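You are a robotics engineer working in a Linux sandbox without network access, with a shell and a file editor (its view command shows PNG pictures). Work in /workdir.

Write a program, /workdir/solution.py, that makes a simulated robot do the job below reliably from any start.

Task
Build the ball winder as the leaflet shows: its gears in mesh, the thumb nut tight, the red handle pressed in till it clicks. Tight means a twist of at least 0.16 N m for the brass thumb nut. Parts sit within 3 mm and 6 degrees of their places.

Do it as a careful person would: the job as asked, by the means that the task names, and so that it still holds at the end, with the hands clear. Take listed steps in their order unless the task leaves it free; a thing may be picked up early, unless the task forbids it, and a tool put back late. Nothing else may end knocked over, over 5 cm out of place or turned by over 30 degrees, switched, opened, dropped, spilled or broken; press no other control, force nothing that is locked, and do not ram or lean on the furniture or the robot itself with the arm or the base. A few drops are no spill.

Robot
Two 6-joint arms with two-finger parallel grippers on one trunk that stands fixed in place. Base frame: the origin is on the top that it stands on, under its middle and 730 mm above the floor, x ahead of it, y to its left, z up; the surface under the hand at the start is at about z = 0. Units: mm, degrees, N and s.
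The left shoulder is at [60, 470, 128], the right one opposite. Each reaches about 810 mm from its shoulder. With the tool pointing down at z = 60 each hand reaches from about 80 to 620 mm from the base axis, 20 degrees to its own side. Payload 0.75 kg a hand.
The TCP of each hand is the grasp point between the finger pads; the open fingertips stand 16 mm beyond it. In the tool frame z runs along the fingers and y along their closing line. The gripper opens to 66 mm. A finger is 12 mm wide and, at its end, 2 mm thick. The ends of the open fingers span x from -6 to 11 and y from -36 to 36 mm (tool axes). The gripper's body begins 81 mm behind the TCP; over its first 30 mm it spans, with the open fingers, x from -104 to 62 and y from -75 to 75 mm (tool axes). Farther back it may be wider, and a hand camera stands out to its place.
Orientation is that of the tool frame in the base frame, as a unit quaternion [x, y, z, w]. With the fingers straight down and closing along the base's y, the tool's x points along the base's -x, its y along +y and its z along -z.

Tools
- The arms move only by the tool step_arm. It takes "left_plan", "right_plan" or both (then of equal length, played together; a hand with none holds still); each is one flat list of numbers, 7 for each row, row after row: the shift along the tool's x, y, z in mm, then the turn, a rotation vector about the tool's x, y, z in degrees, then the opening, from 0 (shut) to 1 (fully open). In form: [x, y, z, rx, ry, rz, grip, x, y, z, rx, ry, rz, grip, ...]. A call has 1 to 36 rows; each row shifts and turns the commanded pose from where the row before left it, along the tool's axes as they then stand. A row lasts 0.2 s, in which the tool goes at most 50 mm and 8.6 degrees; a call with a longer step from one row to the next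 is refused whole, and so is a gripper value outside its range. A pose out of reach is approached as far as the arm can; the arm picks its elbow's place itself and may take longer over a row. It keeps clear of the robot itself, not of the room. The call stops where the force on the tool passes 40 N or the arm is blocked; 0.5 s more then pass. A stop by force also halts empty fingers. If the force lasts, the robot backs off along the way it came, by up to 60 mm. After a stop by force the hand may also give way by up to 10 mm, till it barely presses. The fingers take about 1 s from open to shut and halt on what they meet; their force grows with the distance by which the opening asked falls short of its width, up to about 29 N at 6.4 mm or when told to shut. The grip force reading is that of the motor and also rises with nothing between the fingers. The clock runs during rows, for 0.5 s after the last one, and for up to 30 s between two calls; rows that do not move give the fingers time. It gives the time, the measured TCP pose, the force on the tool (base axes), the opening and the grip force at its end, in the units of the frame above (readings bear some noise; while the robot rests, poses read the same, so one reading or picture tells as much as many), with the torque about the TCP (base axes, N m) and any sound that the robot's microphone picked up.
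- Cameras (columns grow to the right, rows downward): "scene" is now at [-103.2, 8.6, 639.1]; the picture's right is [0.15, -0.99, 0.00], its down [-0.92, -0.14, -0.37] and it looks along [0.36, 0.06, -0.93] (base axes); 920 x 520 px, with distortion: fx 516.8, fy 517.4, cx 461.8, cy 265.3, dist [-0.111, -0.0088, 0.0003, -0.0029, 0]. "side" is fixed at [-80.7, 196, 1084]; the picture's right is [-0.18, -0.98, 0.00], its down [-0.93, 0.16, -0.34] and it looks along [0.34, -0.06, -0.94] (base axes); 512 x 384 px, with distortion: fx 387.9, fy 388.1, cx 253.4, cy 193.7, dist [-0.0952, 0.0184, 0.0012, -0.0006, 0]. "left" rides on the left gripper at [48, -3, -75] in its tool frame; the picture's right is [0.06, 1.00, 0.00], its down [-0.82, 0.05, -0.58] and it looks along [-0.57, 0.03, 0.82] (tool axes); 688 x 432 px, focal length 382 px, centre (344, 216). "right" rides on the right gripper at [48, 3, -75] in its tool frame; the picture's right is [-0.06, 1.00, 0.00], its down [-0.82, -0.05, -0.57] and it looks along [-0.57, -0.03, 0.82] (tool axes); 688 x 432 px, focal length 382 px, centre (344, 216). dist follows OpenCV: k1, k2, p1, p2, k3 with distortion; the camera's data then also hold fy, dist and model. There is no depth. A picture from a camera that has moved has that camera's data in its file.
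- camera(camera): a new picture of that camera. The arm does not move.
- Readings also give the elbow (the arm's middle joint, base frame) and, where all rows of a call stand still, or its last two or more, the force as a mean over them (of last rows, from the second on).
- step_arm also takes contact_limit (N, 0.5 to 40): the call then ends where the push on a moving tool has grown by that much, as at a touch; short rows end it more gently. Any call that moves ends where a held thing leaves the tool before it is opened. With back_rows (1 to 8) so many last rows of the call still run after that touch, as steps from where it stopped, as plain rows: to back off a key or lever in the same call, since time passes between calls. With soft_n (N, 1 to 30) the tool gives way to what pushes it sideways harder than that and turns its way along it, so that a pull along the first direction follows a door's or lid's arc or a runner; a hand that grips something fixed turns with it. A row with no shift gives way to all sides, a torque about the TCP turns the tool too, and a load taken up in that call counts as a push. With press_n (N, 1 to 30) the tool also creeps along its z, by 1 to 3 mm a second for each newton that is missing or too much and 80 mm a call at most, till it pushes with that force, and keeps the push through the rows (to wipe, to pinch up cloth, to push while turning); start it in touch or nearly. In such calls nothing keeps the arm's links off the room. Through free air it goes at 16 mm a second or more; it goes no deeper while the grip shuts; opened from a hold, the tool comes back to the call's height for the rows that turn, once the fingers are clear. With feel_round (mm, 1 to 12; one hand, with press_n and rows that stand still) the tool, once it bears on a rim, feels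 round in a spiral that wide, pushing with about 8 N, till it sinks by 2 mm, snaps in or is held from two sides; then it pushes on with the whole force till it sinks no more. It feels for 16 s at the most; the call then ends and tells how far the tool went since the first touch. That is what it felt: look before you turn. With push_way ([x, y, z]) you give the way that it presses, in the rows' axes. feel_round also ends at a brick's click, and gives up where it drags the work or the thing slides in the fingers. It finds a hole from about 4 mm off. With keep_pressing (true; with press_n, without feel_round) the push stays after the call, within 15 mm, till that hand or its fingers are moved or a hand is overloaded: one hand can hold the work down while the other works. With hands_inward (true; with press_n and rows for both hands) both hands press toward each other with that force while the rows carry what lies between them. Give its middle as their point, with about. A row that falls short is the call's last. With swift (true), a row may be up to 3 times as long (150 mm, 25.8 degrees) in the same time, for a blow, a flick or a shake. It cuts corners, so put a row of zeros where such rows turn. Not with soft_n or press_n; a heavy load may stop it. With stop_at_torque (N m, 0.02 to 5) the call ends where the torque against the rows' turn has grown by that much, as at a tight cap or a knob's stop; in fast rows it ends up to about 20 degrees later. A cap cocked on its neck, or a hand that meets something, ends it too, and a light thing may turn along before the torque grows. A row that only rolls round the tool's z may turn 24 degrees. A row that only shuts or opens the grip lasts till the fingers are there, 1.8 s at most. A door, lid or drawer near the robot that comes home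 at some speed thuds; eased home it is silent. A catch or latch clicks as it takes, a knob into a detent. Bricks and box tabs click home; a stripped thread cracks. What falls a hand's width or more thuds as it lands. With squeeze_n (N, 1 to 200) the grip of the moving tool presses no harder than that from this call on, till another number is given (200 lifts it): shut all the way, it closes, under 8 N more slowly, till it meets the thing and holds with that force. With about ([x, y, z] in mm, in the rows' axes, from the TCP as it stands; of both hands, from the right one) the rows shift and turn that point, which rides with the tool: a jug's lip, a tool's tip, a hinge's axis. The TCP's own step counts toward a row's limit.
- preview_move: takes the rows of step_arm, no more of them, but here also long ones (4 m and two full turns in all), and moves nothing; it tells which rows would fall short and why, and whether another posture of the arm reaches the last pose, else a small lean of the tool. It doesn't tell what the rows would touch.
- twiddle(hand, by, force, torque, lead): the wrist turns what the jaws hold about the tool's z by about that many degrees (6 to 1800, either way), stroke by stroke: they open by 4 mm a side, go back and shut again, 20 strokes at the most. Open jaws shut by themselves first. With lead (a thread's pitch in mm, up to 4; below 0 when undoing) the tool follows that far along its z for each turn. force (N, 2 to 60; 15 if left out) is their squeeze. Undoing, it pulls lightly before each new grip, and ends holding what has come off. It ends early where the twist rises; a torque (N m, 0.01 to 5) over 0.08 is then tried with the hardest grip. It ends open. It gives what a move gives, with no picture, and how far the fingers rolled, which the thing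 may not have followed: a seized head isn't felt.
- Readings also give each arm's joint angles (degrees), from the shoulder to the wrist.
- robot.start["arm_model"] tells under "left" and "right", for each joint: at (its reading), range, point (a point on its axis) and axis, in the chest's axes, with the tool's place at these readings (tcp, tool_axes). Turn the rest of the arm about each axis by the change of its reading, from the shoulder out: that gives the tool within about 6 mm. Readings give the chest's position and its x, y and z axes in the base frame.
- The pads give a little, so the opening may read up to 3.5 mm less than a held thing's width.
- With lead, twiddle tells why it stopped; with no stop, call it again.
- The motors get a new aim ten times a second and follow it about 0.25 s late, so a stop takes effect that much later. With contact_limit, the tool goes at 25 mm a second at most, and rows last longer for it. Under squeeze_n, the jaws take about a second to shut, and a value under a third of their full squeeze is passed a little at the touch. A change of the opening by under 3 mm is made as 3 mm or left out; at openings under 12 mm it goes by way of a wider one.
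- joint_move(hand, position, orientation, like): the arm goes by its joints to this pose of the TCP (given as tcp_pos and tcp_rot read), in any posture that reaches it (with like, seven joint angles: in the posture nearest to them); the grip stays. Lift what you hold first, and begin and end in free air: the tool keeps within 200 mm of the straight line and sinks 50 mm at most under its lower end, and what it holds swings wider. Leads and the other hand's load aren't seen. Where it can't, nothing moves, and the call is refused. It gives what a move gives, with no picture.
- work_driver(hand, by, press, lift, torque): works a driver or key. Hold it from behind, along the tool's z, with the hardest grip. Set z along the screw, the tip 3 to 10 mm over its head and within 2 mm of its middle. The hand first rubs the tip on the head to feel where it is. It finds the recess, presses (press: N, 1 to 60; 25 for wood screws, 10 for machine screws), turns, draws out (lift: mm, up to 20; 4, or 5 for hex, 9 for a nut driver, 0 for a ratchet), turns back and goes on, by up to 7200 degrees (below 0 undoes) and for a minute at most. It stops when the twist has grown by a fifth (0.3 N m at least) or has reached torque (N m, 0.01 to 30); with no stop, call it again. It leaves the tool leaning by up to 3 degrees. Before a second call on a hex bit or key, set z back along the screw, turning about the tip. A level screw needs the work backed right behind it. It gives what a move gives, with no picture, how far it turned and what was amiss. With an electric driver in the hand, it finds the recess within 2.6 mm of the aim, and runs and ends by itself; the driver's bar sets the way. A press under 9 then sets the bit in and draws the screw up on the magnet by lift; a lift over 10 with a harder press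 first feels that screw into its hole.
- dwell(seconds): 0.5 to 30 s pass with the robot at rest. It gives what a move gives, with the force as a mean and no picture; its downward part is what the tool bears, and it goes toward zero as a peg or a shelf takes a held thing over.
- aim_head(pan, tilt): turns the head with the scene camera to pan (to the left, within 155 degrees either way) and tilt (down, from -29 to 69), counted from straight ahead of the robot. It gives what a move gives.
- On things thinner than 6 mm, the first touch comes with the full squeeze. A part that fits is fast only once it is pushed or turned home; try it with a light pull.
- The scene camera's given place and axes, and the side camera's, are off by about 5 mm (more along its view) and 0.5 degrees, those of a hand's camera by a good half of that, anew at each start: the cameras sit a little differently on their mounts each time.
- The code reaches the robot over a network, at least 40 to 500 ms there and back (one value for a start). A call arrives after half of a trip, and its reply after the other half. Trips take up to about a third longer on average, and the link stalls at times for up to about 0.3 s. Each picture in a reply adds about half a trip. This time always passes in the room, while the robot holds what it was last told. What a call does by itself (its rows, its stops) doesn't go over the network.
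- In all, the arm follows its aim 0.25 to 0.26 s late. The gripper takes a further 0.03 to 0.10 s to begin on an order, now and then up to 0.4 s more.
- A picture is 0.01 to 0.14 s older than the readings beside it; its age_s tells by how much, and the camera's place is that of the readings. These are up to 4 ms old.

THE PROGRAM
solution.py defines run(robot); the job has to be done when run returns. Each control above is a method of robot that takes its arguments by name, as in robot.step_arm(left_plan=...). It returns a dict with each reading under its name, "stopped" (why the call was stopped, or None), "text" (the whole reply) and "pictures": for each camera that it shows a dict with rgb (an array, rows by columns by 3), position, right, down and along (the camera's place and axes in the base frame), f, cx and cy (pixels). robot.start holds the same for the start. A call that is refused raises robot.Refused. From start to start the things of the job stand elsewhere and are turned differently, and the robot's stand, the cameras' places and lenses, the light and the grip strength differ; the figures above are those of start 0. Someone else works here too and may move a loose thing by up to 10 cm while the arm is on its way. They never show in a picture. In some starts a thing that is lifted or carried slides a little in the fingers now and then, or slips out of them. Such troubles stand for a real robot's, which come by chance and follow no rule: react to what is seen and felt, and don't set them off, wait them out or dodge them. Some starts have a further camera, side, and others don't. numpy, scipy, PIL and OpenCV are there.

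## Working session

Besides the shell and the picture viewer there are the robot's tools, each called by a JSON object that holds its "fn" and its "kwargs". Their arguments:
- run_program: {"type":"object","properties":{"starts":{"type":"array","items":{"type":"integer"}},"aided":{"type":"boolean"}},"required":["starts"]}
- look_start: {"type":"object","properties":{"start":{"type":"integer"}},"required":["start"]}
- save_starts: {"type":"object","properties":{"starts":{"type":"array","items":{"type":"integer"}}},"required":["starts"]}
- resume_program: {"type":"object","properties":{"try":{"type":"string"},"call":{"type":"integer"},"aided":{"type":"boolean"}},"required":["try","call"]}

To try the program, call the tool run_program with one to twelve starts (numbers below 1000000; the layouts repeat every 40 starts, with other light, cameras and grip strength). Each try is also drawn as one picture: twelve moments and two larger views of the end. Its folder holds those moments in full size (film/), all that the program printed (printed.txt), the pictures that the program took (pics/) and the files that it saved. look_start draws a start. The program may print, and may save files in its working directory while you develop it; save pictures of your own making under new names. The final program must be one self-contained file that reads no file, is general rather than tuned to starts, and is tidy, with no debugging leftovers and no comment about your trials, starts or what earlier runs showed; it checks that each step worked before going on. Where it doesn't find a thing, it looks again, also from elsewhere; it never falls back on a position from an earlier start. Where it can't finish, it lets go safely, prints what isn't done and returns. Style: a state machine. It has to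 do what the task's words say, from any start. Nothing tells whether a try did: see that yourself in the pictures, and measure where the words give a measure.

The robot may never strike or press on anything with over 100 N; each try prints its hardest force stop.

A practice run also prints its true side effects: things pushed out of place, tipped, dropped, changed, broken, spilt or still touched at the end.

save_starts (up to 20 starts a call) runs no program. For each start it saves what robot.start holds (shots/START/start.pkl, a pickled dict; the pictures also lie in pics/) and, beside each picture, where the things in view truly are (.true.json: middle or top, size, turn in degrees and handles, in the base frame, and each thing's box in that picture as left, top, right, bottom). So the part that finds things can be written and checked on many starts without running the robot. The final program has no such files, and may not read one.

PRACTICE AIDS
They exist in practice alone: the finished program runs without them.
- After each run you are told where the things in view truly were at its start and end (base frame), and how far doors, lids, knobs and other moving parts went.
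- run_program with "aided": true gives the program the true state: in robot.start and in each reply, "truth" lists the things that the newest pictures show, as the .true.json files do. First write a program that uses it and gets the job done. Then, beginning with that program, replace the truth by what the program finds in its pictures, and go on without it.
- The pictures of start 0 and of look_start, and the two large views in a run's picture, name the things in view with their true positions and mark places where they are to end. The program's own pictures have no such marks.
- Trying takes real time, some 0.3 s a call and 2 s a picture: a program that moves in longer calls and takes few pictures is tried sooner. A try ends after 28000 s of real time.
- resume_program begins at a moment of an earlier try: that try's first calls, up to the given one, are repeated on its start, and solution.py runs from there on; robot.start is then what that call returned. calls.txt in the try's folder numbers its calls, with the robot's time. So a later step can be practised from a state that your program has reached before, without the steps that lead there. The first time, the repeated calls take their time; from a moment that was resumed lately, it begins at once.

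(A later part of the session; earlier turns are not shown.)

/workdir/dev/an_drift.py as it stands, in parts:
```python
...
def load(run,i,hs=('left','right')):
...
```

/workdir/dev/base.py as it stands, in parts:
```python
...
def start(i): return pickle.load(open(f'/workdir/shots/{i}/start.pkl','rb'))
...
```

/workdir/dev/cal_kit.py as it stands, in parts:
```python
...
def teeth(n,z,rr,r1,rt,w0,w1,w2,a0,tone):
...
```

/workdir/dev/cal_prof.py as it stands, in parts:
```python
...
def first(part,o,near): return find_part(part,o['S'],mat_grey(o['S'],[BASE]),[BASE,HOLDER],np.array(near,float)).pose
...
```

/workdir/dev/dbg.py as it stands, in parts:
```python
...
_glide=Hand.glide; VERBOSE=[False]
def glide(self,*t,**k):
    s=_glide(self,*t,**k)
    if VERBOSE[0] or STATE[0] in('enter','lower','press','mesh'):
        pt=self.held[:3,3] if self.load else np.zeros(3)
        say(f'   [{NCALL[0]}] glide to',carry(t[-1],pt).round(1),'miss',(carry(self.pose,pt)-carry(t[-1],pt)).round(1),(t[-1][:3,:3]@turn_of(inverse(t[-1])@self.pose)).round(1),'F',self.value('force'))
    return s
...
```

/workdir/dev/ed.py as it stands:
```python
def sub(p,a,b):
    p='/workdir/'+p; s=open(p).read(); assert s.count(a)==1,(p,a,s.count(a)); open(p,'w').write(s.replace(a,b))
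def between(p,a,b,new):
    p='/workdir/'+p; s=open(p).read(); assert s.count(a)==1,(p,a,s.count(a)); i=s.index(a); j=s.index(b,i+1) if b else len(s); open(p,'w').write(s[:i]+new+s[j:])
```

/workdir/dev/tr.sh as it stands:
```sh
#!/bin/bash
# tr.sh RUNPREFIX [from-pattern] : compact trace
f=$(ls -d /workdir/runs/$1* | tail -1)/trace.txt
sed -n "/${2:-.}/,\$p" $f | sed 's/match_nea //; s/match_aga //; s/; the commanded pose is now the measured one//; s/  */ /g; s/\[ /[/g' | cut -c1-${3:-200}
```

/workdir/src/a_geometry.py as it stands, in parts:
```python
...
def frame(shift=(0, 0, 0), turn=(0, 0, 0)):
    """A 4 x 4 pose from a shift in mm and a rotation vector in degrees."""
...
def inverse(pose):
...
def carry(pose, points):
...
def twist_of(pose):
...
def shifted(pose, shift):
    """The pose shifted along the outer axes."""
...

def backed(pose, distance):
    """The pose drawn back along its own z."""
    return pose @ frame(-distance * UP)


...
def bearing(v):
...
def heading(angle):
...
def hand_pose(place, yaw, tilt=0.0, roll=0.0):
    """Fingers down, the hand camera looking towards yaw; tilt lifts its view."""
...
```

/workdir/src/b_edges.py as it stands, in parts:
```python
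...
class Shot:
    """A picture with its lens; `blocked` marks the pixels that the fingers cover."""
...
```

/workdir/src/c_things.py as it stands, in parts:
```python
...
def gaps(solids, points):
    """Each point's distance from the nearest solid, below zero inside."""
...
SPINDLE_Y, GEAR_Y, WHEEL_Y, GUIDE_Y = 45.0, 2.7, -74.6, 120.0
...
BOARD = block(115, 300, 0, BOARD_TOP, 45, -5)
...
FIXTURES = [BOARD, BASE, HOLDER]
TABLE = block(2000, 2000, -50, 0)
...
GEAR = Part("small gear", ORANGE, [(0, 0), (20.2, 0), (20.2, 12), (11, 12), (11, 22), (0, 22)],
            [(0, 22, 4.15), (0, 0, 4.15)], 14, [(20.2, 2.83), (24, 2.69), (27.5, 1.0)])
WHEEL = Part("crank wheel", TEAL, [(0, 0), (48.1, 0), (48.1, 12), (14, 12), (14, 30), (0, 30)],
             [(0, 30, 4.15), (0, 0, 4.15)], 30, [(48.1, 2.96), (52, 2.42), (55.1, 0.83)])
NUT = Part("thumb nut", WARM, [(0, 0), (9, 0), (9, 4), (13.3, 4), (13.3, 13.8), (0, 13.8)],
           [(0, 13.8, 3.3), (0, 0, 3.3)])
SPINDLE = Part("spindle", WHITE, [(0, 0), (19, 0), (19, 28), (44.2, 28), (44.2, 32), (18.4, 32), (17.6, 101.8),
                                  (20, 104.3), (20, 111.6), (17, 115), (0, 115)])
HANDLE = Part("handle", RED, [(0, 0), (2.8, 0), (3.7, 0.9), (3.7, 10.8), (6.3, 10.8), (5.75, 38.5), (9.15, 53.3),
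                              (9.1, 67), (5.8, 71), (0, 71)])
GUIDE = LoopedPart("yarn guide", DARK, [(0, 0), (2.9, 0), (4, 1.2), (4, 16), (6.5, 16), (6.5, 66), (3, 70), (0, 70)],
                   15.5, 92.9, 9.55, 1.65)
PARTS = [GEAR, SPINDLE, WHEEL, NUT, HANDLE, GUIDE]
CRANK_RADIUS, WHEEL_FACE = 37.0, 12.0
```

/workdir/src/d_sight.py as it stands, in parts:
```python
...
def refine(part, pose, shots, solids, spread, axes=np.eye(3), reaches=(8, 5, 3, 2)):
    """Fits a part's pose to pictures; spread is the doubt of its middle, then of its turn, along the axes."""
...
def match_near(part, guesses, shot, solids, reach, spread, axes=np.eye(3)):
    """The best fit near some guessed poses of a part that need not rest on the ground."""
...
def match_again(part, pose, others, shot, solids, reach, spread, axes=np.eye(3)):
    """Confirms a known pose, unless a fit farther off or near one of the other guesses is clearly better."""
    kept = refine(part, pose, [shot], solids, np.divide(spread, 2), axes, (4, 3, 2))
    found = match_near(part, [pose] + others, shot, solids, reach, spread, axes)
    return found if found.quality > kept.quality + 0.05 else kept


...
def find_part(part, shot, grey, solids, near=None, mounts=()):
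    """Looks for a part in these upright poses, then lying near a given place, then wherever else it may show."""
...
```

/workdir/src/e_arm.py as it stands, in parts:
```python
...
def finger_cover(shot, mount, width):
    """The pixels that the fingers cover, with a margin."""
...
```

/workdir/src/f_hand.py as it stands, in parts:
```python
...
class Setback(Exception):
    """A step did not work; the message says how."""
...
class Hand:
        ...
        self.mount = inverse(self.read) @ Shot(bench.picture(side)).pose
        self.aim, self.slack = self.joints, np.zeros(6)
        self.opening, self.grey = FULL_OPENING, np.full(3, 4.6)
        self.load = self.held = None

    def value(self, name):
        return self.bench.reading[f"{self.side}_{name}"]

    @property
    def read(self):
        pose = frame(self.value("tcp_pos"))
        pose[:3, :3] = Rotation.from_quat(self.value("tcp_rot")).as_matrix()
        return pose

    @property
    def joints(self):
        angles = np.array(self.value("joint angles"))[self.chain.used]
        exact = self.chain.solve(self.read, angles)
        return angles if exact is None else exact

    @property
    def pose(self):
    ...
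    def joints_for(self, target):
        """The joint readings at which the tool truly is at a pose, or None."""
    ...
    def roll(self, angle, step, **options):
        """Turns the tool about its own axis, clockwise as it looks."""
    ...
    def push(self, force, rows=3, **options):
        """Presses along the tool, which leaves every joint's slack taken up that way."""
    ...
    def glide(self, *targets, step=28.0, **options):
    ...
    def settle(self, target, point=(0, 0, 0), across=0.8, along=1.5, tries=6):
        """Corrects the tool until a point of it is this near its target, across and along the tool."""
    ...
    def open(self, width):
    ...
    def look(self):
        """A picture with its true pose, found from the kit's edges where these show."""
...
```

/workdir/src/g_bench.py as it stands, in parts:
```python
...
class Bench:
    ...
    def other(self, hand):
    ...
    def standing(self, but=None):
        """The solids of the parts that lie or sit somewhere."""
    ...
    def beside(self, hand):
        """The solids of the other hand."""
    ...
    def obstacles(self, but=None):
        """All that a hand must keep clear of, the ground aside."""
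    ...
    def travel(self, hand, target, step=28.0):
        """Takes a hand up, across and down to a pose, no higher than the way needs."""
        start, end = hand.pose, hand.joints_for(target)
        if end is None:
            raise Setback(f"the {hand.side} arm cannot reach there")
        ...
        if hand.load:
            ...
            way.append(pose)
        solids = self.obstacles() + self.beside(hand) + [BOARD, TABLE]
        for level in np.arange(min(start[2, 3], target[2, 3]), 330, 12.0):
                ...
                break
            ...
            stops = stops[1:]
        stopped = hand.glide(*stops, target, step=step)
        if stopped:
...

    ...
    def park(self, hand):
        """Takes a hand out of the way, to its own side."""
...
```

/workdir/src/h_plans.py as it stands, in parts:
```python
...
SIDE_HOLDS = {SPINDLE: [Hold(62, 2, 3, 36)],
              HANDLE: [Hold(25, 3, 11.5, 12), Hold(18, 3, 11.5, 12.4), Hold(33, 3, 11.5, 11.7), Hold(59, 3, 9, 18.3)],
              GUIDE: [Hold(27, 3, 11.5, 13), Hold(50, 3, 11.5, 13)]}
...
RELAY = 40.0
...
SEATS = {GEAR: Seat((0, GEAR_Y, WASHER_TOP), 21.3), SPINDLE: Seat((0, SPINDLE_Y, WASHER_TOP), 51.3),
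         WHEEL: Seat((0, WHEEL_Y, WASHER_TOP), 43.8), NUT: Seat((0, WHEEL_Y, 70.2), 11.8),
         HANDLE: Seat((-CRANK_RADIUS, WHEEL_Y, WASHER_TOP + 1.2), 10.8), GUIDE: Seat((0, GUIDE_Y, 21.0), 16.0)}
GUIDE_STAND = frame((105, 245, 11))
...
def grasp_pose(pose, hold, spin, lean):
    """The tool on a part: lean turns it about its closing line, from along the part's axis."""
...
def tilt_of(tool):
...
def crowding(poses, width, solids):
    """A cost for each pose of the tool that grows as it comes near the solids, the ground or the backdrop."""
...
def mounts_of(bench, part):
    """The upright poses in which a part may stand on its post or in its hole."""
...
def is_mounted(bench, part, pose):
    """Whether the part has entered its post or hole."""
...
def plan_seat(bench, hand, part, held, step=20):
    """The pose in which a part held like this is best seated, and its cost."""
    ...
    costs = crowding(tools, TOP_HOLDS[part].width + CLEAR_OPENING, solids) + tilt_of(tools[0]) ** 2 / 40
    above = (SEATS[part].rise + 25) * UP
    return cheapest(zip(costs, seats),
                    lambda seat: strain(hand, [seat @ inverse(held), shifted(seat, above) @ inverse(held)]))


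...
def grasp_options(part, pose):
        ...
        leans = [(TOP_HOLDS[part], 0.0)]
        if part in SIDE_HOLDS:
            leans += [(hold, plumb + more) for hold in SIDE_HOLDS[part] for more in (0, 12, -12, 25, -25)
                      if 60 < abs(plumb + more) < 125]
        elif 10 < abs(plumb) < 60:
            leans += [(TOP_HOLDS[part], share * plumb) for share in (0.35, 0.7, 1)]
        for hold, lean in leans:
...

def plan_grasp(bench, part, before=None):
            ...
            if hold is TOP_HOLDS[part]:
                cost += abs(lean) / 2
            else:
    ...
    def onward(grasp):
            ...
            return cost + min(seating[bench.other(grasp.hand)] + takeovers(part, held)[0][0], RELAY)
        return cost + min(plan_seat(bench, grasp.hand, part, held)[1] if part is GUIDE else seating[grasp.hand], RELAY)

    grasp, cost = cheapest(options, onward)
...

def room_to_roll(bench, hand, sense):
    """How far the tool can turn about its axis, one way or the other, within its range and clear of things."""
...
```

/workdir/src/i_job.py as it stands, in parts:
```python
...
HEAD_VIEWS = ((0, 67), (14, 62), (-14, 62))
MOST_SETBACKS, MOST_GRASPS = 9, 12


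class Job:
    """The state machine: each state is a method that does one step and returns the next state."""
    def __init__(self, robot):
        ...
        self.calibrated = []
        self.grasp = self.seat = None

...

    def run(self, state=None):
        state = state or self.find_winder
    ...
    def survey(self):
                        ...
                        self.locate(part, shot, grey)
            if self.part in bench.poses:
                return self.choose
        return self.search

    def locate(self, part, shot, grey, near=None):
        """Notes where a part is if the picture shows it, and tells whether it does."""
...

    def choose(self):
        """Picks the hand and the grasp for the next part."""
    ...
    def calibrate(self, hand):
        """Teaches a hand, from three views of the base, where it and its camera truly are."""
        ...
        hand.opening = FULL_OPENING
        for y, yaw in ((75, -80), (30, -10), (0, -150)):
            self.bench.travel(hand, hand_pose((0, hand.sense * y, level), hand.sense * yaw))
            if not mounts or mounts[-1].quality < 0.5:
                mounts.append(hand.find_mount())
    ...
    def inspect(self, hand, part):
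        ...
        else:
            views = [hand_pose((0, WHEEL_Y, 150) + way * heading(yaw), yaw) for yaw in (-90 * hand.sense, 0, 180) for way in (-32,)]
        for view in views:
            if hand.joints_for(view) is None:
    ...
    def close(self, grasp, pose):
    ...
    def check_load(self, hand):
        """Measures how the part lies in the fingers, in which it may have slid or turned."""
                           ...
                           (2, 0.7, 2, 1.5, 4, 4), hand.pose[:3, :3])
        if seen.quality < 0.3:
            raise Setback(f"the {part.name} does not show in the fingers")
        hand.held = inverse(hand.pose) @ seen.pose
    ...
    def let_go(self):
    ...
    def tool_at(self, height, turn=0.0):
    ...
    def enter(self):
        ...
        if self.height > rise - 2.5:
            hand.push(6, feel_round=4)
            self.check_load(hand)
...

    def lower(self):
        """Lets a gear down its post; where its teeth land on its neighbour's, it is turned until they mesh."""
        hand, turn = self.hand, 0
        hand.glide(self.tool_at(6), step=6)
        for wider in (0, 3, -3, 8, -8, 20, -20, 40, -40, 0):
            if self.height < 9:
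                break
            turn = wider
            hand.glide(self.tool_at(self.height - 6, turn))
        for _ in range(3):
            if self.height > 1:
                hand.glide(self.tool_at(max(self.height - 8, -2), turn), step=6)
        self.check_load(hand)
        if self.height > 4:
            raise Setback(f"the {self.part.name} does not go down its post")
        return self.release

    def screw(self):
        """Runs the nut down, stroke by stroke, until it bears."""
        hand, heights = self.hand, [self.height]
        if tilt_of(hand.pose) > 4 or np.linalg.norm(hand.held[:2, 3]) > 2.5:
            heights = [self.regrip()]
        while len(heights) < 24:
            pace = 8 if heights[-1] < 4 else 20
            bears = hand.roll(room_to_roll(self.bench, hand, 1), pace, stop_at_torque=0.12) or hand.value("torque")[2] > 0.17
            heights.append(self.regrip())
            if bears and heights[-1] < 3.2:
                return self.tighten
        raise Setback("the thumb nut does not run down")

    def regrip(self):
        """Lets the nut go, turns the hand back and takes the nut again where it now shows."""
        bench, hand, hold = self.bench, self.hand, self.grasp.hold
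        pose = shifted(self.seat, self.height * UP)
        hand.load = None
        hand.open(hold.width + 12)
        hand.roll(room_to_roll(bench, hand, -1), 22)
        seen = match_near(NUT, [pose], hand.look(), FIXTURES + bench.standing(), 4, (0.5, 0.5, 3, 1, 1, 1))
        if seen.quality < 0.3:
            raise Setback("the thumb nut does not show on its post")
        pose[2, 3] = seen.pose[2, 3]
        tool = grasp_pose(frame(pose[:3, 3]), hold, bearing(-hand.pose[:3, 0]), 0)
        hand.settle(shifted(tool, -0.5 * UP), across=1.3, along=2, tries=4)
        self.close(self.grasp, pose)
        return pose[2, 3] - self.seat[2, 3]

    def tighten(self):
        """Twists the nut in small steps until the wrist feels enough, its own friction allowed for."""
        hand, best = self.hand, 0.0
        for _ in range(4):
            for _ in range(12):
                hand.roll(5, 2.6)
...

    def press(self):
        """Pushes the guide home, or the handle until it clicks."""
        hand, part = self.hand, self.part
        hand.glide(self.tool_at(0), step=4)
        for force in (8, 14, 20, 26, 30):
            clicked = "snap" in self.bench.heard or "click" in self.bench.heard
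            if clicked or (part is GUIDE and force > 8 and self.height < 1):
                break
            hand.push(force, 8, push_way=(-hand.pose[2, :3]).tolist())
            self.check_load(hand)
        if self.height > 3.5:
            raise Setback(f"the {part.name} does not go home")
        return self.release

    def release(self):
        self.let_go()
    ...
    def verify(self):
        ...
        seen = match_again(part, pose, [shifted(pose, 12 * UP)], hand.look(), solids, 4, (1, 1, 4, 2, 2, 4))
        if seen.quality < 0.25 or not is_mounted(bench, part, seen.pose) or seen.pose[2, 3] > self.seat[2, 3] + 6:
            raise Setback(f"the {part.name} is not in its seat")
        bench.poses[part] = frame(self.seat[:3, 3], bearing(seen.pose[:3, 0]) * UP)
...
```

View /workdir/view/a.png

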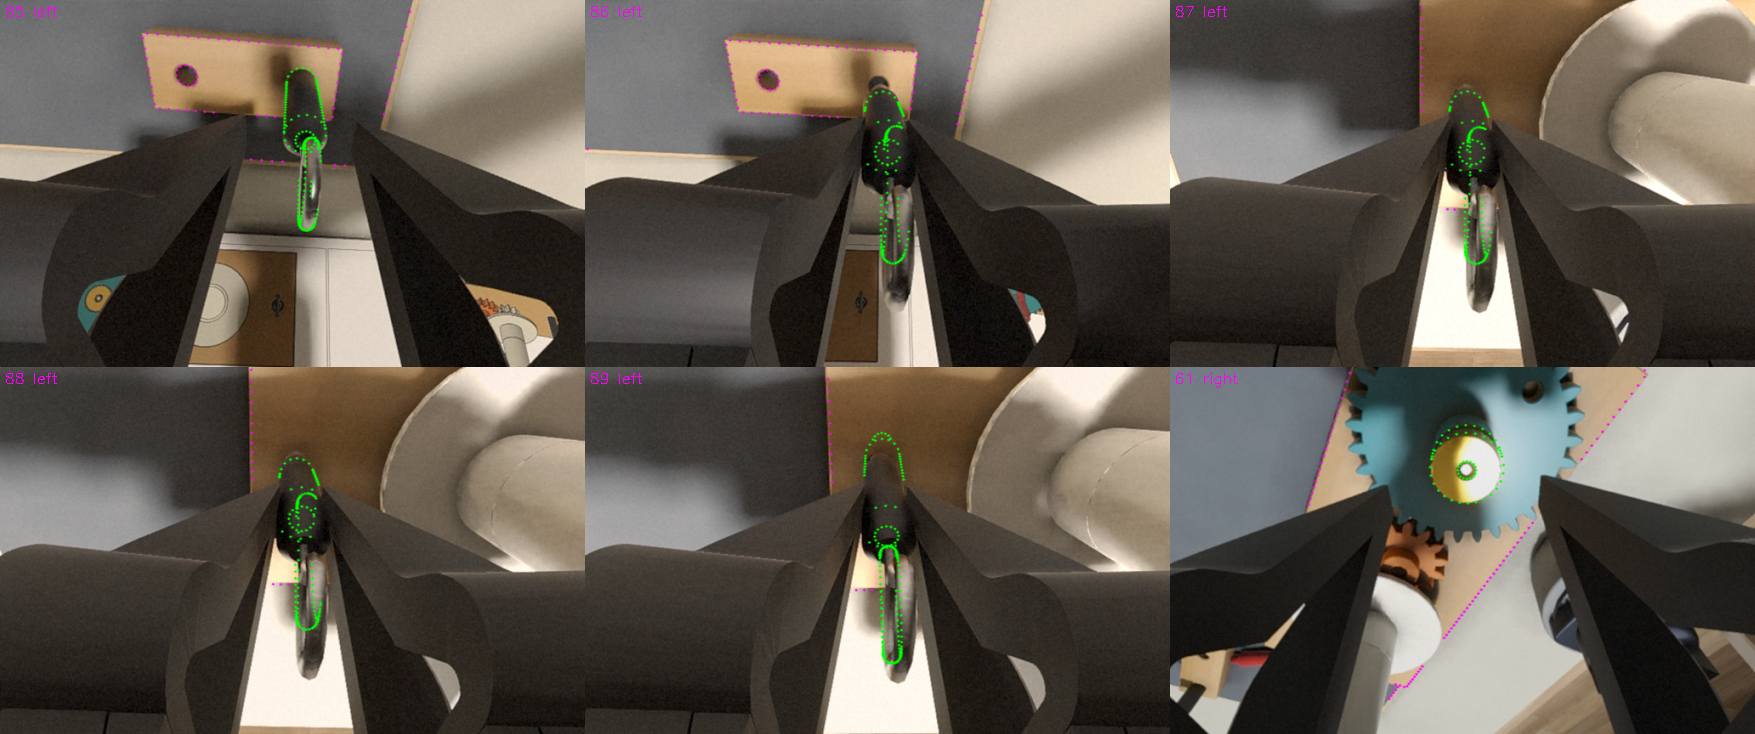

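```bash
cd /workdir && cat > /tmp/e3.py <<'EOF'
exec(open('/workdir/dev/ed.py').read())
sub('src/d_sight.py','''    found = match_near(part, [pose] + others, shot, solids, reach, spread, axes)
    return found if found.quality > kept.quality + 0.05 else kept
''','''    found = match_near(part, [pose] + others, shot, solids, reach, spread, axes)
    return found if 1 - found.quality < (0.55 if part is GUIDE else 0.85) * (1 - kept.quality) else kept
''')
between('src/g_bench.py','        solids = self.obstacles() + self.beside(hand) + [BOARD','        stopped = hand.glide(*stops','''        solids, level, room = self.obstacles() + self.beside(hand) + [BOARD, TABLE], None, -np.inf
        for height in np.arange(min(start[2, 3], target[2, 3]), 330, 12.0):
            if room > 16 or hand.joints_for(raised(target, height)) is None:
                break
            gap = gaps(solids, np.vstack([carry(raised(pose, height), points) for pose in way])).min()
            if gap > room + 1:
                level, room = height, gap
        stops = [raised(pose, level) for pose in (start, target) if level > pose[2, 3] + 3]
        stops = [pose for pose in stops if hand.joints_for(pose) is not None]
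''')
sub('src/a_geometry.py','''def backed(''','''def raised(pose, level):
    """The pose lifted to a level, if it lies below that."""
    return shifted(pose, max(level - pose[2, 3], 0) * UP)


def backed(''')
sub('src/h_plans.py','''        if part in SIDE_HOLDS:
            leans += [(hold, plumb + more) for hold in SIDE_HOLDS[part] for more in (0, 12, -12, 25, -25)
                      if 60 < abs(plumb + more) < 125]
        elif 10 < abs(plumb) < 60:
''','''        leans += [(hold, plumb + more) for hold in SIDE_HOLDS.get(part, []) for more in (0, 12, -12, 25, -25)
                  if 60 < abs(plumb + more) < 125]
        if 10 < abs(plumb) < 60:
''')
sub('src/h_plans.py','''        return cost + min(plan_seat(bench, grasp.hand, part, held)[1] if part is GUIDE else seating[grasp.hand], RELAY)
''','''        plain = part is not GUIDE and held[2, 2] < -0.999
        return cost + min(seating[grasp.hand] if plain else plan_seat(bench, grasp.hand, part, held, 45)[1], RELAY)
''')
sub('src/h_plans.py','cost += abs(lean) / 2','cost += abs(lean) / 4')
sub('src/h_plans.py','''    above = (SEATS[part].rise + 25) * UP
''','''    # The camera finds more of the kit's edges when it looks away from the robot.
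    costs += [1 + tool[0, 0] for tool in tools]
    above = (SEATS[part].rise + 25) * UP
''')
sub('src/h_plans.py','''def room_to_roll(''','''def views_of(bench, place):
    """Hands and poses from which their cameras see a place from near by; the nearer hand first."""
    for hand in sorted(bench.hands, key=lambda hand: np.linalg.norm(hand.shoulder - place)):
        for turn in (0, 70, -70):
            yaw = bearing(place - hand.shoulder) + turn
            views = [hand_pose(place * (1, 1, 0) - 10 * heading(yaw) + level * UP, yaw) for level in (130, 200)]
            clear = crowding(views, FULL_OPENING, bench.obstacles()) < 15
            yield from [(hand, view) for view, free in zip(views, clear) if free and hand.joints_for(view) is not None][:1]


def room_to_roll(''')
sub('src/f_hand.py','''    @property
    def holds(self):''','''    @property
    def shoulder(self):
        return carry(inverse(self.bench.kit), self.chain.points[0])

    @property
    def holds(self):''')
J='src/i_job.py'
sub(J,'''            if self.part in bench.poses:
                return self.choose
        return self.search
''','''            if self.part in bench.poses:
                return self.search if self.setbacks else self.choose
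        return self.search
''')
between(J,'    def locate(','    def choose(','''    def locate(self, part, shot, grey, near=None, least=0.4):
        """Notes where a part is if the picture shows it this well, and tells whether it does."""
        bench = self.bench
        mounts = [GUIDE_STAND] * (part is GUIDE) + mounts_of(bench, part) * (part is self.part and self.grasps > 0)
        seen = find_part(part, shot, grey, FIXTURES + bench.standing(but=part), near, mounts)
        if seen.quality > least:
            bench.poses[part] = seen.pose
        return seen.quality > least

    def search(self):
        """Looks for the next part with the hands' cameras: where it seemed to be, then all over the board."""
        bench, part = self.bench, self.part
        near = carry(bench.poses[part], part.middle) if part in bench.poses else None
        views = [] if near is None else list(views_of(bench, near))[:3]
        views = views[self.setbacks % 2:] + views[:self.setbacks % 2]
        for y in (230, 80, -80, -230):
            views += [next(views_of(bench, np.array([x, y, 0.0])), None) for x in (-30, 70, 170)]
        for hand, view in filter(None, views):
            bench.park(bench.other(hand))
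            self.calibrate(hand)
            hand.opening = FULL_OPENING
            bench.travel(hand, view)
            shot = hand.look()
            if self.locate(part, shot, hand.grey, near, 0.45):
                return self.choose
        raise Setback(f"the {part.name} is nowhere to be seen")

''')
sub(J,'''        for y, yaw in ((75, -80), (30, -10), (0, -150)):
            self.bench.travel(hand, hand_pose((0, hand.sense * y, level), hand.sense * yaw))
''','''        for x, y, yaw in ((0, 75, -80), (0, 30, -10), (20, 10, -140)):
            self.bench.travel(hand, hand_pose((x, hand.sense * y, level), hand.sense * yaw))
''')
sub(J,'''            views = [hand_pose((0, WHEEL_Y, 150) + way * heading(yaw), yaw) for yaw in (-90 * hand.sense, 0, 180) for way in (-32,)]
''','''            views = [hand_pose((0, WHEEL_Y, 150) - 32 * heading(yaw), yaw) for yaw in (-90 * hand.sense, 0, -150 * hand.sense)]
''')
between(J,'    def lower(','    def screw(','''    def lower(self):
        """Lets a gear down its post; where its teeth land on its neighbour's, it is lifted and turned a little."""
        hand = self.hand
        hand.glide(self.tool_at(min(self.height, WHEEL_FACE + 2)), step=6)
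        for turn in MESH_TURNS[self.part]:
            hand.glide(self.tool_at(self.height - 6.5, turn), step=4)
            for wiggle in (2.5, -2.5):
                if self.height > WHEEL_FACE - 1.7:
                    hand.glide(self.tool_at(self.height, turn + wiggle))
            if self.height < WHEEL_FACE - 1.7:
                break
            hand.glide(self.tool_at(self.height + 5, turn), step=4)
            hand.glide(self.tool_at(WHEEL_FACE + 2, turn))
        else:
            raise Setback(f"the {self.part.name} does not mesh")
        for _ in range(2):
            if self.height > 1:
                hand.glide(self.tool_at(-1.5, turn), step=6)
        self.check_load(hand)
        if self.height > 4:
            raise Setback(f"the {self.part.name} does not go down its post")
        return self.release

''')
sub(J,'MOST_SETBACKS, MOST_GRASPS = 9, 12\n','''MOST_SETBACKS, MOST_GRASPS = 9, 12
# The turns at which a gear is tried, which together span more than one of its teeth.
MESH_TURNS = {GEAR: (0, 0), SPINDLE: np.arange(-20, 25, 4), WHEEL: (0, 1.5, -1.5, 3, -3, 4.5, -4.5, 6)}
''')
sub(J,'''        hand.glide(self.tool_at(min(self.height, WHEEL_FACE + 2)), step=6)
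''','''        hand.glide(self.tool_at(min(self.height, WHEEL_FACE + 2), MESH_TURNS[self.part][0]), step=6)
''')
between(J,'    def screw(','    def tighten(','''    def screw(self):
        """Runs the nut down, stroke by stroke, until it bears."""
        hand = self.hand
        if tilt_of(hand.pose) > 4 or np.linalg.norm(hand.held[:2, 3]) > 2.5:
            self.regrip(0)
        for stroke in range(24):
            angle = room_to_roll(self.bench, hand, 1)
            stopped = hand.roll(angle, 8 if self.nut_height < 3.5 else 20, stop_at_torque=0.12)
            bears = stopped or hand.value("torque")[2] > 0.17
            self.regrip(None if bears or stroke % 3 == 0 else angle)
            if bears and self.nut_height < 3.5:
                return self.tighten
        raise Setback("the thumb nut does not run down")

    def regrip(self, turned=None):
        """Lets the nut go, turns the hand back and takes it again: as much lower as it was turned, or where it shows."""
        bench, hand = self.bench, self.hand
        hand.load = None
        hand.open(self.grasp.hold.width + 12)
        hand.roll(room_to_roll(bench, hand, -1), 22)
        if turned is None:
            pose = shifted(self.seat, self.nut_height * UP)
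            seen = match_again(NUT, pose, [], hand.look(), FIXTURES + bench.standing(), 4, (0.5, 0.5, 3, 1, 1, 1))
            if seen.quality < 0.25:
                raise Setback("the thumb nut does not show on its post")
            self.nut_height = seen.pose[2, 3] - self.seat[2, 3]
        else:
            self.nut_height = max(self.nut_height - NUT_PITCH * turned / 360, 0)
        pose = frame(self.seat[:3, 3] + self.nut_height * UP)
        tool = grasp_pose(pose, self.grasp.hold, bearing(-hand.pose[:3, 0]), 0)
        hand.settle(shifted(tool, -0.5 * UP), across=1.3, along=2, tries=4)
        self.close(self.grasp, pose)

''')
sub(J,'''        hand = self.hand
        if tilt_of(hand.pose) > 4 or np.linalg.norm(hand.held[:2, 3]) > 2.5:
            self.regrip(0)
''','''        hand, self.nut_height = self.hand, self.height
        if tilt_of(hand.pose) > 4 or np.linalg.norm(hand.held[:2, 3]) > 2.5:
            self.regrip()
''')
sub(J,'self.grasp = self.seat = None','self.grasp = self.seat = self.nut_height = None')
sub('src/c_things.py','CRANK_RADIUS, WHEEL_FACE = 37.0, 12.0','CRANK_RADIUS, WHEEL_FACE, NUT_PITCH = 37.0, 12.0, 1.0')
between(J,'    def press(','    def release(','''    def press(self):
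        """Pushes the guide home, or the handle until it clicks."""
        hand, part = self.hand, self.part
        hand.glide(self.tool_at(0), step=4)
        for force in (10, 16, 22, 28, 30):
            if self.clicked or (part is GUIDE and force > 10 and self.height < 1):
                break
            hand.push(force, 8, push_way=(-hand.pose[2, :3]).tolist())
        hand.push(1, 6)
        if part is HANDLE and not self.clicked and self.setbacks < 3:
            self.let_go()
            raise Setback("the handle did not click")
        return self.release

''')
sub(J,'''    def run(self, state=None):''','''    @property
    def clicked(self):
        return "snap" in self.bench.heard or "click" in self.bench.heard

    def run(self, state=None):''')
sub(J,'''        if seen.quality < 0.25 or not is_mounted(bench, part, seen.pose) or seen.pose[2, 3] > self.seat[2, 3] + 6:
''','''        proud = part is not NUT and seen.pose[2, 3] > self.seat[2, 3] + 6
        if seen.quality < 0.25 or proud or not is_mounted(bench, part, seen.pose):
''')
sub(J,'hand.push(6, feel_round=4)','hand.push(6, feel_round=min(4 + 3 * self.setbacks, 10))')
EOF
python /tmp/e3.py; sed -i 's/^def glide(self,\*t,\*\*k):/def glide(self,*t,**k):/' dev/dbg.py
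cat > /tmp/t1.py <<'EOF'
exec(open('/workdir/dev/base.py').read())
P=pickle.load(open('/workdir/runs/015_start0/log.pkl','rb'))['pics']+pickle.load(open(glob.glob('/workdir/runs/014*')[0]+'/log.pkl','rb'))['pics'][18:]
for idx,h in (((86,87,88,89),86),((-2,-1),-2)):
  for i in idx:
    v=P[i]; v['pic']['rgb']=cv2.imdecode(v['pic']['rgb'],1); S=Shot(v['pic']); S.pose=v['pose']; S.blocked=finger_cover(S,v['mount'],v['r']['left_grip_width'])
    held=P[h]['held']; T=v['tool']@held; pinch=carry(held,56*UP)
    turned=[v['tool']@frame(pinch,(0,a,0))@shifted(held,-pinch) for a in (-25,-12,12,25)]
    sp=np.array((2,.7,2,1.5,4,4))
    k=refine(GUIDE,T,[S],FIXTURES,sp/2,v['tool'][:3,:3],(4,3,2)); f=match_near(GUIDE,[T]+turned,S,FIXTURES,6,sp,v['tool'][:3,:3])
    print(i,'kept %.2f'%k.quality,twist_of(inverse(T)@k.pose).round(1),'found %.2f'%f.quality,twist_of(inverse(T)@f.pose).round(1))
EOF
python /tmp/t1.py; python dev/lay.py "[10,15,21,27,9,13,22,36]" "thumb nut"
```

```text
86 kept 0.39 [ 0.3 -0.1 -0.  -0.  -0.1 -0.6] found 0.46 [  6.5  -0.    0.4   0.3 -11.6   1.3]
87 kept 0.61 [ 0.9 -0.8 -1.1 -0.8 -0.6 -0.1] found 0.41 [ 26.3  -3.1   4.9  -0.1 -25.6   3.3]
88 kept 0.41 [-0.2 -0.5 -1.5 -0.5  1.   1.2] found 0.43 [  8.6   0.6   0.1   0.6 -12.3  -0.8]
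89 kept 0.40 [ 0.6 -0.5 -0.1 -0.4 -0.4  3.1] found 0.47 [ 26.5  -4.    7.2  -0.7 -25.1   4.3]
-2 kept 0.61 [ 0.6  0.2 -0.7  0.1  0.3 -0.7] found 0.61 [ 0.7  0.3 -0.9  0.1  0.4 -0.9]
-1 kept 0.67 [ 0.6  0.  -0.5 -0.   0.2 -0.2] found 0.48 [-10.3  -0.6  -1.   -0.3  11.    5.4]
```

View /workdir/view/a.png

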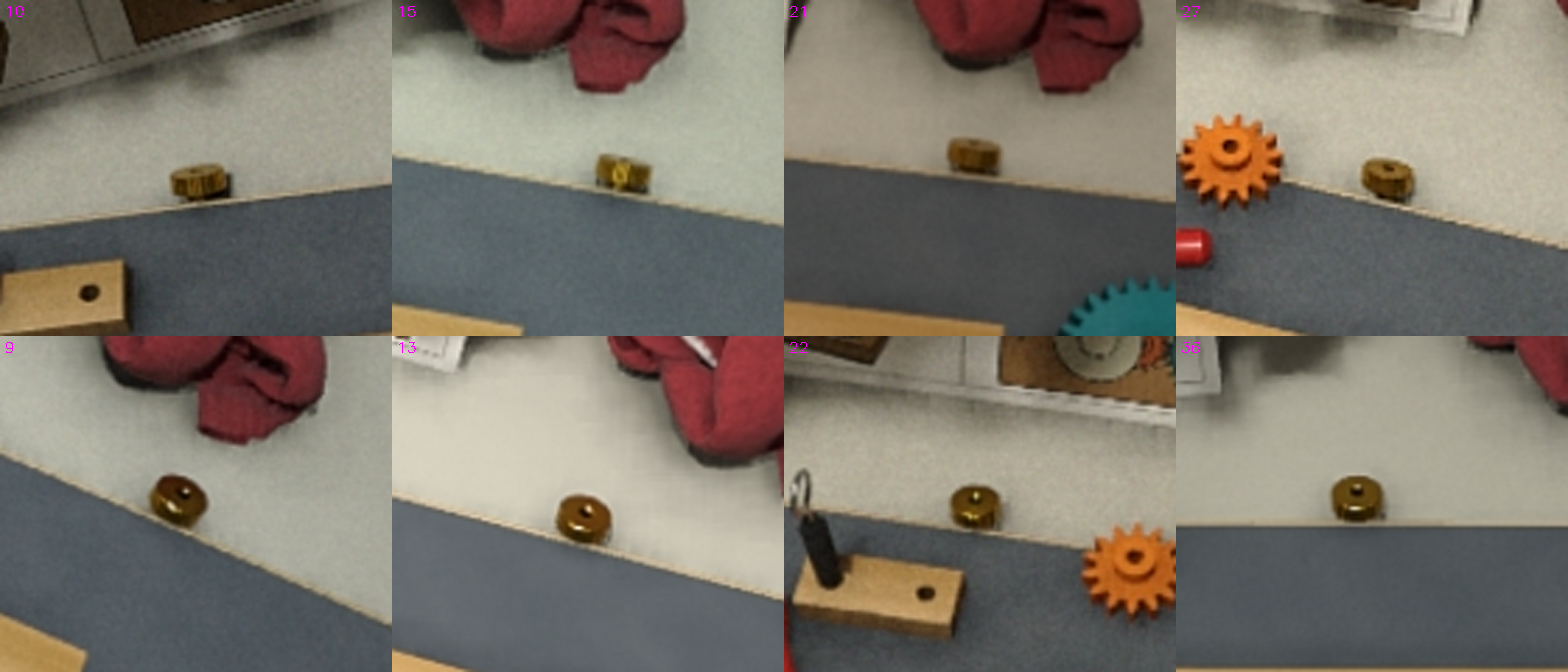

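```bash
cd /workdir && python - <<'EOF'
exec(open('/workdir/dev/ed.py').read())
sub('src/i_job.py','''        if seen.quality < 0.3:
            raise Setback(f"the {part.name} does not show in the fingers")''','''        if seen.quality < (0.2 if part is GUIDE else 0.3):
            raise Setback(f"the {part.name} does not show in the fingers")''')
EOF
for s in 0 1 2 3; do grep "^==" runs/015_start$s/trace.txt | tail -1; done
cat > dev/sum.sh <<'EOF'
#!/bin/bash
# sum.sh RUN : one line of states per try
for d in /workdir/runs/$1*; do echo "# $(basename $d) $(grep '^==' $d/trace.txt | tail -1)"; 
awk '/^==/{ if($2=="choose"){printf "\n  %s%s:",$6,$3} else if($2!="route"&&$2!="release"&&$2!="survey"&&$2!="find_winder") printf " %s",substr($2,1,4) substr($3,2,length($3)-2)} /SETBACK/{sub(/ *SETBACK/,""); printf " !!%s!!",$0} /LOOSE/{printf "~"} /heard/{n=split($0,a,"heard: "); printf " <%s>",a[2]} /Traceback/{printf " CRASH"} END{print ""}' $d/trace.txt; done
EOF
chmod +x dev/sum.sh
```

```text
== give_up [458] t=1567.5 real=2149 yarn guide right
== give_up [93] t=347.4 real=400 small gear left
== give_up [93] t=235.5 real=231 small gear left
== give_up [93] t=182.2 real=166 small gear left
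```

{"fn": "run_program", "kwargs": {"starts": [1,2,3,4]}}

```text
start 1: the program ran to its end; ended at 568 s after 301 calls; force stops 0; side effects: none; picture: runs/016_start1/film.png
truly, at the start (base frame, mm): small gear middle [304.0, 139.0, 20.0], turned 75.0 degrees; yarn spindle middle [95.0, 272.0, 67.0], turned 62.0 degrees; crank wheel middle [268.0, -224.0, 24.0], turned -1.0 degrees; yarn guide middle [250.0, 270.0, 63.0], turned -90.0 degrees; brass thumb nut middle [101.0, -180.0, 16.0], turned 133.0 degrees; crank handle middle [243.0, -42.0, 17.0], turned -115.0 degrees; winder project board middle [190.0, 20.0, 14.0], turned -90.0 degrees; ball winder base middle [145.0, 25.0, 49.0], turned -90.0 degrees; red jumper middle [466.0, -107.0, 24.0], its own corners (two of the hem, then the upper outer ends) [[479.0, -11.0, 5.0], [554.0, -193.0, 3.0], [491.0, -150.0, 8.0], [411.0, -113.0, 3.0]], the middle of its top edge [532.0, -83.0, 1.0], 20% lying open; ball winder leaflet middle [482.0, 289.0, 133.0], turned -86.0 degrees
truly, at the end (base frame, mm): small gear middle [145.0, 28.0, 50.0], turned 177.0 degrees; yarn spindle middle [145.0, 70.0, 96.0], turned 94.0 degrees; crank wheel middle [144.0, -50.0, 54.0], turned -7.0 degrees; yarn guide middle [145.0, 145.0, 73.0], turned -90.0 degrees; brass thumb nut middle [144.0, -50.0, 77.0], turned -47.0 degrees; crank handle middle [180.0, -54.0, 76.0], turned 12.0 degrees; ball winder leaflet middle [482.0, 289.0, 133.0], turned -86.0 degrees
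The ball winder is built.

start 2: the program ran to its end; ended at 906 s after 434 calls; force stops 1, the hardest at 40 N; side effects: none; picture: runs/016_start2/film.png
truly, at the start (base frame, mm): small gear middle [292.0, 200.0, 20.0], turned -24.0 degrees; yarn spindle middle [79.0, 249.0, 67.0], turned -134.0 degrees; crank wheel middle [259.0, -220.0, 24.0], turned -2.0 degrees; yarn guide middle [250.0, 270.0, 63.0], turned -90.0 degrees; brass thumb nut middle [254.0, 58.0, 16.0], turned -114.0 degrees; crank handle middle [305.0, -58.0, 15.0], turned -3.0 degrees; ball winder leaflet middle [464.0, 241.0, 133.0], turned -85.0 degrees; red jumper middle [466.0, -107.0, 24.0], its own corners (two of the hem, then the upper outer ends) [[479.0, -11.0, 5.0], [554.0, -193.0, 3.0], [491.0, -150.0, 8.0], [411.0, -112.0, 3.0]], the middle of its top edge [532.0, -83.0, 1.0], 20% lying open; winder project board middle [190.0, 20.0, 14.0], turned -90.0 degrees; ball winder base middle [145.0, 25.0, 49.0], turned -90.0 degrees
truly, at the end (base frame, mm): small gear middle [141.0, 29.0, 50.0], turned -92.0 degrees; yarn spindle middle [142.0, 71.0, 96.0], turned -140.0 degrees; crank wheel middle [138.0, -49.0, 54.0], turned -145.0 degrees; yarn guide middle [250.0, 270.0, 63.0], turned -90.0 degrees; brass thumb nut middle [139.0, -48.0, 77.0], turned -68.0 degrees; crank handle middle [205.0, -39.0, 40.0], turned 24.0 degrees; ball winder leaflet middle [464.0, 241.0, 133.0], turned -85.0 degrees
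Setback: the handle does not go in.
Setback: the handle does not go in.
Setback: the handle does not go in.
Setback: the handle does not go in.
Setback: the handle does not go in.
Setback: the handle does not go in.
Setback: the handle does not go in.
Setback: the handle is not in its seat.
Setback: the handle is not where it was.
Setback: the handle is not where it was.
Not done: handle, yarn guide

start 3: the program ran to its end; ended at 551 s after 313 calls; force stops 0; side effects: none; picture: runs/016_start3/film.png
truly, at the start (base frame, mm): small gear middle [279.0, 64.0, 20.0], turned 100.0 degrees; yarn spindle middle [123.0, 243.0, 67.0], turned -112.0 degrees; crank wheel middle [217.0, -206.0, 24.0], turned 115.0 degrees; yarn guide middle [250.0, 270.0, 63.0], turned -90.0 degrees; brass thumb nut middle [282.0, -63.0, 16.0], turned 162.0 degrees; crank handle middle [185.0, 330.0, 13.0], turned 136.0 degrees; ball winder leaflet middle [490.0, 241.0, 133.0], turned -78.0 degrees; winder project board middle [190.0, 20.0, 14.0], turned -90.0 degrees; ball winder base middle [145.0, 25.0, 49.0], turned -90.0 degrees; red jumper middle [466.0, -107.0, 24.0], its own corners (two of the hem, then the upper outer ends) [[479.0, -11.0, 5.0], [554.0, -193.0, 3.0], [491.0, -150.0, 8.0], [411.0, -112.0, 3.0]], the middle of its top edge [532.0, -83.0, 1.0], 20% lying open
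truly, at the end (base frame, mm): small gear middle [145.0, 27.0, 50.0], turned 119.0 degrees; yarn spindle middle [145.0, 70.0, 96.0], turned -110.0 degrees; crank wheel middle [145.0, -50.0, 54.0], turned 105.0 degrees; yarn guide middle [145.0, 145.0, 73.0], turned -72.0 degrees; brass thumb nut middle [144.0, -50.0, 77.0], turned 149.0 degrees; crank handle middle [135.0, -14.0, 76.0], turned -114.0 degrees; ball winder leaflet middle [490.0, 241.0, 133.0], turned -78.0 degrees
Setback: the right hand does not see the handle.
Setback: the yarn guide does not go in.
The ball winder is built.

start 4: the program ran to its end; ended at 767 s after 381 calls; force stops 0; side effects: none; picture: runs/016_start4/film.png
truly, at the start (base frame, mm): small gear middle [296.0, -136.0, 20.0], turned -143.0 degrees; yarn spindle middle [109.0, 270.0, 67.0], turned 165.0 degrees; crank wheel middle [80.0, -212.0, 24.0], turned 131.0 degrees; yarn guide middle [250.0, 270.0, 63.0], turned -90.0 degrees; brass thumb nut middle [259.0, 149.0, 16.0], turned 53.0 degrees; crank handle middle [336.0, 170.0, 8.0], turned 168.0 degrees; ball winder leaflet middle [474.0, 226.0, 133.0], turned -92.0 degrees; winder project board middle [190.0, 20.0, 14.0], turned -90.0 degrees; red jumper middle [466.0, -107.0, 24.0], its own corners (two of the hem, then the upper outer ends) [[479.0, -11.0, 5.0], [554.0, -193.0, 3.0], [491.0, -150.0, 8.0], [411.0, -113.0, 3.0]], the middle of its top edge [532.0, -83.0, 1.0], 20% lying open; ball winder base middle [145.0, 25.0, 49.0], turned -90.0 degrees
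truly, at the end (base frame, mm): small gear middle [144.0, 28.0, 50.0], turned -151.0 degrees; yarn spindle middle [145.0, 70.0, 96.0], turned 46.0 degrees; crank wheel middle [143.0, -50.0, 54.0], turned 75.0 degrees; yarn guide middle [145.0, 145.0, 73.0], turned 89.0 degrees; brass thumb nut middle [143.0, -50.0, 77.0], turned 95.0 degrees; crank handle middle [153.0, -14.0, 76.0], turned -102.0 degrees; ball winder leaflet middle [474.0, 226.0, 133.0], turned -92.0 degrees
Setback: the fingers missed the spindle.
Setback: the spindle does not show in the fingers.
Setback: the spindle does not show in the fingers.
Setback: the handle is not in its seat.
The ball winder is built.
```

```bash
cd /workdir; dev/sum.sh 016; grep -h "find_part spindle" runs/016_start1/trace.txt | head -3
```

```text
# 016_start1 == finish [300] t=563.4 real=700  left

  small[7]: appr14 take18 alig25 ente32 lowe34 veri40
  spindle[43]: appr43 take47 alig52 ente56 lowe58 veri79
  crank[82]: appr89~~ take93~ alig100 ente110 lowe112 veri118
  thumb[121]: appr121 take125~ alig130 ente138 scre140~~ tigh210 veri216
  handle[226]: appr226 take230 hand237 alig256 ente266~ pres269 <snap> veri275
  yarn[278]: appr278 take283 alig288 ente292~ pres294 veri299 fini300
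# 016_start2 == give_up [431] t=896.8 real=1254 handle right

  small[7]: appr14~ take18~ alig29 ente37 lowe39 veri45
  spindle[48]: appr48 take52 alig59 ente63 lowe65 veri71
  crank[74]: appr81 take85~ alig90 ente95 lowe97 veri103
  thumb[106]: appr106 take110 alig121 ente125 scre127~ tigh193 veri198
  handle[203]: appr203~~ take209 hand220 alig234 ente244~ !! the handle does not go in!! reco251~ alig252 ente262~ !! the handle does not go in!! reco269~ set_270 sear276
  handle[278]: appr278 take282 hand290 alig306~~ ente316~~ !! the handle does not go in!! reco323 alig325 ente331~ !! the handle does not go in!! reco338 alig340 ente346 !! the handle does not go in!! reco353 alig355 ente360 !! the handle does not go in!! reco367 alig369 ente374 !! the handle does not go in!! reco381 alig383 ente389 pres391 veri400~ !! the handle is not in its seat!! reco401 sear405
  handle[407]: appr408~
  handle[411]: appr412~ !! the handle is not where it was!! reco414 sear418~~
  handle[424]: appr425~
  handle[428]: appr429~ !! the handle is not where it was!! give431
# 016_start3 == finish [312] t=546.2 real=715  left

  small[7]: appr14 take19 alig25 ente35 lowe37 veri43
  spindle[46]: appr46 take50 alig56 ente66 lowe68 veri74
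  crank[77]: appr84 take88 alig94 ente99 lowe101 veri108
  thumb[111]: appr111 take115 alig124 ente129 scre131~~ tigh196 veri200
  handle[210]: appr210 take214 hand219 !! the right hand does not see the handle!! reco224 hand228 alig242 ente248 pres255 <snap> veri261
  yarn[264]: appr264 take269 alig275~ ente280~ !! the yarn guide does not go in!! reco287 alig289~ ente299~~ pres306 veri311 fini312
# 016_start4 == finish [379] t=757.6 real=941  left

  small[7]: appr14~~ take19~ alig24 ente33 lowe35 veri41
  spindle[44]: appr51
  spindle[54]: appr54 take58 set_64
  spindle[70]: appr70 take74 !! the fingers missed the spindle!! reco78 sear82
  spindle[93]: appr94 take98 hand106 !! the spindle does not show in the fingers!! reco108 !! the spindle does not show in the fingers!! reco109 set_109 sear116
  spindle[120]: appr120 take124 hand133~ alig150 ente157 lowe160 veri166
  crank[169]: appr169 take173 alig179 ente184 lowe186 veri192
  thumb[195]: appr195 take200 alig206 ente212 scre214~ tigh278 veri285
  handle[290]: appr290 take294~ hand300 alig317 ente325 pres328 <snap> veri333 !! the handle is not in its seat!! reco334 sear338
  handle[340]: appr340 take344 pres348 veri352
  yarn[355]: appr355 take359 alig365~~ ente371~ pres373 veri378 fini379
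      find_part spindle q0.77 [-49.2 247.7   8.6] tilt 0.1 yaw 0.1
      find_part spindle q0.76 [-49.2 247.8   8.5] tilt 0.1 yaw 0.1
```

```bash
cd /workdir && dev/tr.sh 016_start2 "== verify .198" 125 | grep -v "find_part\|^ *$\|overview\|== route" | sed -n 1,62p
```

```text
== verify [198] t=372.3 real=461 thumb nut left
 [199] pic 50 l d=0.3/0.2 at [-1.7 -72.5 135.5] w 45.1
 thumb nut q0.76 [-1.1 -74.3 73.3] tilt 0.6 yaw -13.7
 [201] pic 51 l d=1.4/0.2 at [1.1 -43.1 150.4] w 45.1
 crank wheel q0.75 [-0.6 -73.9 38.7] tilt 0.1 yaw 6.2
 find_cran crank wheel q0.66 [-0.6 -73.9 38.7] tilt 0.1 yaw -17.8
== survey [201] t=380.9 real=467 handle left
== choose [203] t=387.5 real=472 handle left
== approach [203] t=387.5 real=474 handle left
 [205] pic 53 l LOOSE d=0.0/0.0 at [119.7 -90. 66. ] w 32.1
 handle q0.59 [125.5 -74.8 23. ] tilt 100.9 yaw 113.4
 [208] settle 2x True [-0.5 1. 0.1]
 [209] pic 54 l LOOSE d=0.0/0.0 at [146.3 -78. 51.6] w 32.1
 handle q0.71 [125.5 -74.5 22.7] tilt 100.6 yaw 112.2
== take [209] t=400.1 real=483 handle left
 [217] settle 6x False [-0.6 2.1 -1. ]
 [220] pic 55 l d=0.4/0.1 at [150.2 -76.9 60.9] w 11.1
 handle q0.64 [124.7 -71.9 52.8] tilt 100.8 yaw 114.7
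== hand_over [220] t=415.3 real=498 handle left
 [222] pic 56 l d=1.2/0.3 at [62. -29.7 187.3] w 11.1
 handle q0.77 [63.6 -15.4 164.3] tilt 59.3 yaw -52.5
 [224] settle 0x True [1.3 0.8 0.6]
 [225] pic 57 r d=1.3/0.1 at [64.7 -109.4 219.8] w 44.3
 handle q0.88 [63.1 -20.2 163.9] tilt 58.9 yaw -53.0
 [226] settle 0x True [-0.5 0.3 -0.1]
 [227] pic 58 r d=0.2/0.1 at [64.1 -94.3 209.4] w 44.3
 handle q0.88 [62.9 -19.8 163.8] tilt 59.0 yaw -53.0
 [228] settle 0x True [0.5 0.1 0.9]
 [234] pic 59 r d=0.5/0.1 at [63.4 -73.7 196.8] w 17.3
 handle q0.81 [63.5 -19. 163.9] tilt 58.9 yaw -53.2
== align [234] t=444.9 real=528 handle right
 [236] pic 60 r d=1.8/0.3 at [42.8 -86.8 131.8] w 17.3
 handle q0.72 [42.6 -87.7 67.7] tilt 1.2 yaw -61.0
 crank wheel q0.90 [-0.1 -74.4 38.8] tilt 0.3 yaw -18.0
 find_cran crank wheel q0.98 [-0.1 -74.4 38.8] tilt 0.3 yaw -18.0
 [238] pic 61 r d=0.1/0.0 at [35.9 -85.1 119.8] w 17.3
 handle q0.74 [32.5 -86. 55.8] tilt 1.7 yaw -60.2
 crank wheel q0.90 [-0.1 -74.6 39.1] tilt 0.3 yaw -17.9
 find_cran crank wheel q0.00 [-0.1 -74.6 39.1] tilt 0.3 yaw -17.9
 [244] settle 6x False [0.6 -0.4 0.6]
== enter [244] t=460.2 real=546 handle right
 [245] glide to [35.1 -86. 44.5] miss [1.5 3.3 8.2] [0.9 -0.5 0. ] F [0.9, 6.1, 16.6]
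 [246] glide to [35.1 -86. 49.7] miss [1.3 3. 3. ] [0.9 -0.1 0. ] F [1.4, 3.0, 14.3]
 [247] glide to [35.1 -86. 49.8] miss [0.5 0.2 3. ] [0.1 -0.4 0.3] F [-1.3, -1.9, 14.0]
 [248] glide to [35.1 -86. 49.8] miss [0.4 0.4 2.9] [0.3 -0. -0.2] F [0.1, 2.5, 21.9]
 [249] pic 62 r d=0.1/0.0 at [37.1 -85.7 116.8] w 17.3
 handle q0.64 [35.9 -85.4 52.7] tilt 0.6 yaw -60.2
 [250 t=484.8] step_arm {'press_n': 6, 'feel_round': 4} the right tool went since the first touch: [-2.8, 3.7, -1.7]
 [250] push (6,) {'feel_round': 4} tcp [34.5 -81.6 115. ] tilt 0.5 F [0.3, 9.9, 19.5] T [-0.38, 0.16, 0.02]
 [251] pic 63 r LOOSE d=0.0/0.0 at [34.5 -81.6 115. ] w 17.3
 handle q0.60 [59.9 -74.8 59.2] tilt 25.4 yaw -62.7
 SETBACK the handle does not go in
== recover [251] t=484.8 real=605 handle right
 [252] pic 64 r LOOSE d=0.0/0.0 at [34.5 -81.6 115. ] w 17.3
 handle q0.52 [59.8 -74.9 59.3] tilt 25.4 yaw -62.8
== align [252] t=484.8 real=607 handle right
 [254] pic 65 r d=1.2/0.2 at [40.3 -91.3 121.7] w 17.3
 handle q0.56 [39.6 -92.5 60.6] tilt 1.6 yaw -59.3
 crank wheel q0.65 [-0.7 -74.5 39.8] tilt 0.4 yaw -15.2
 find_cran crank wheel q0.00 [-0.7 -74.5 39.8] tilt 0.4 yaw -15.2
 [256] pic 66 r d=0.2/0.0 at [34.7 -84.8 117.1] w 17.3
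 handle q0.55 [34.2 -84.8 56.1] tilt 0.4 yaw -60.0
```

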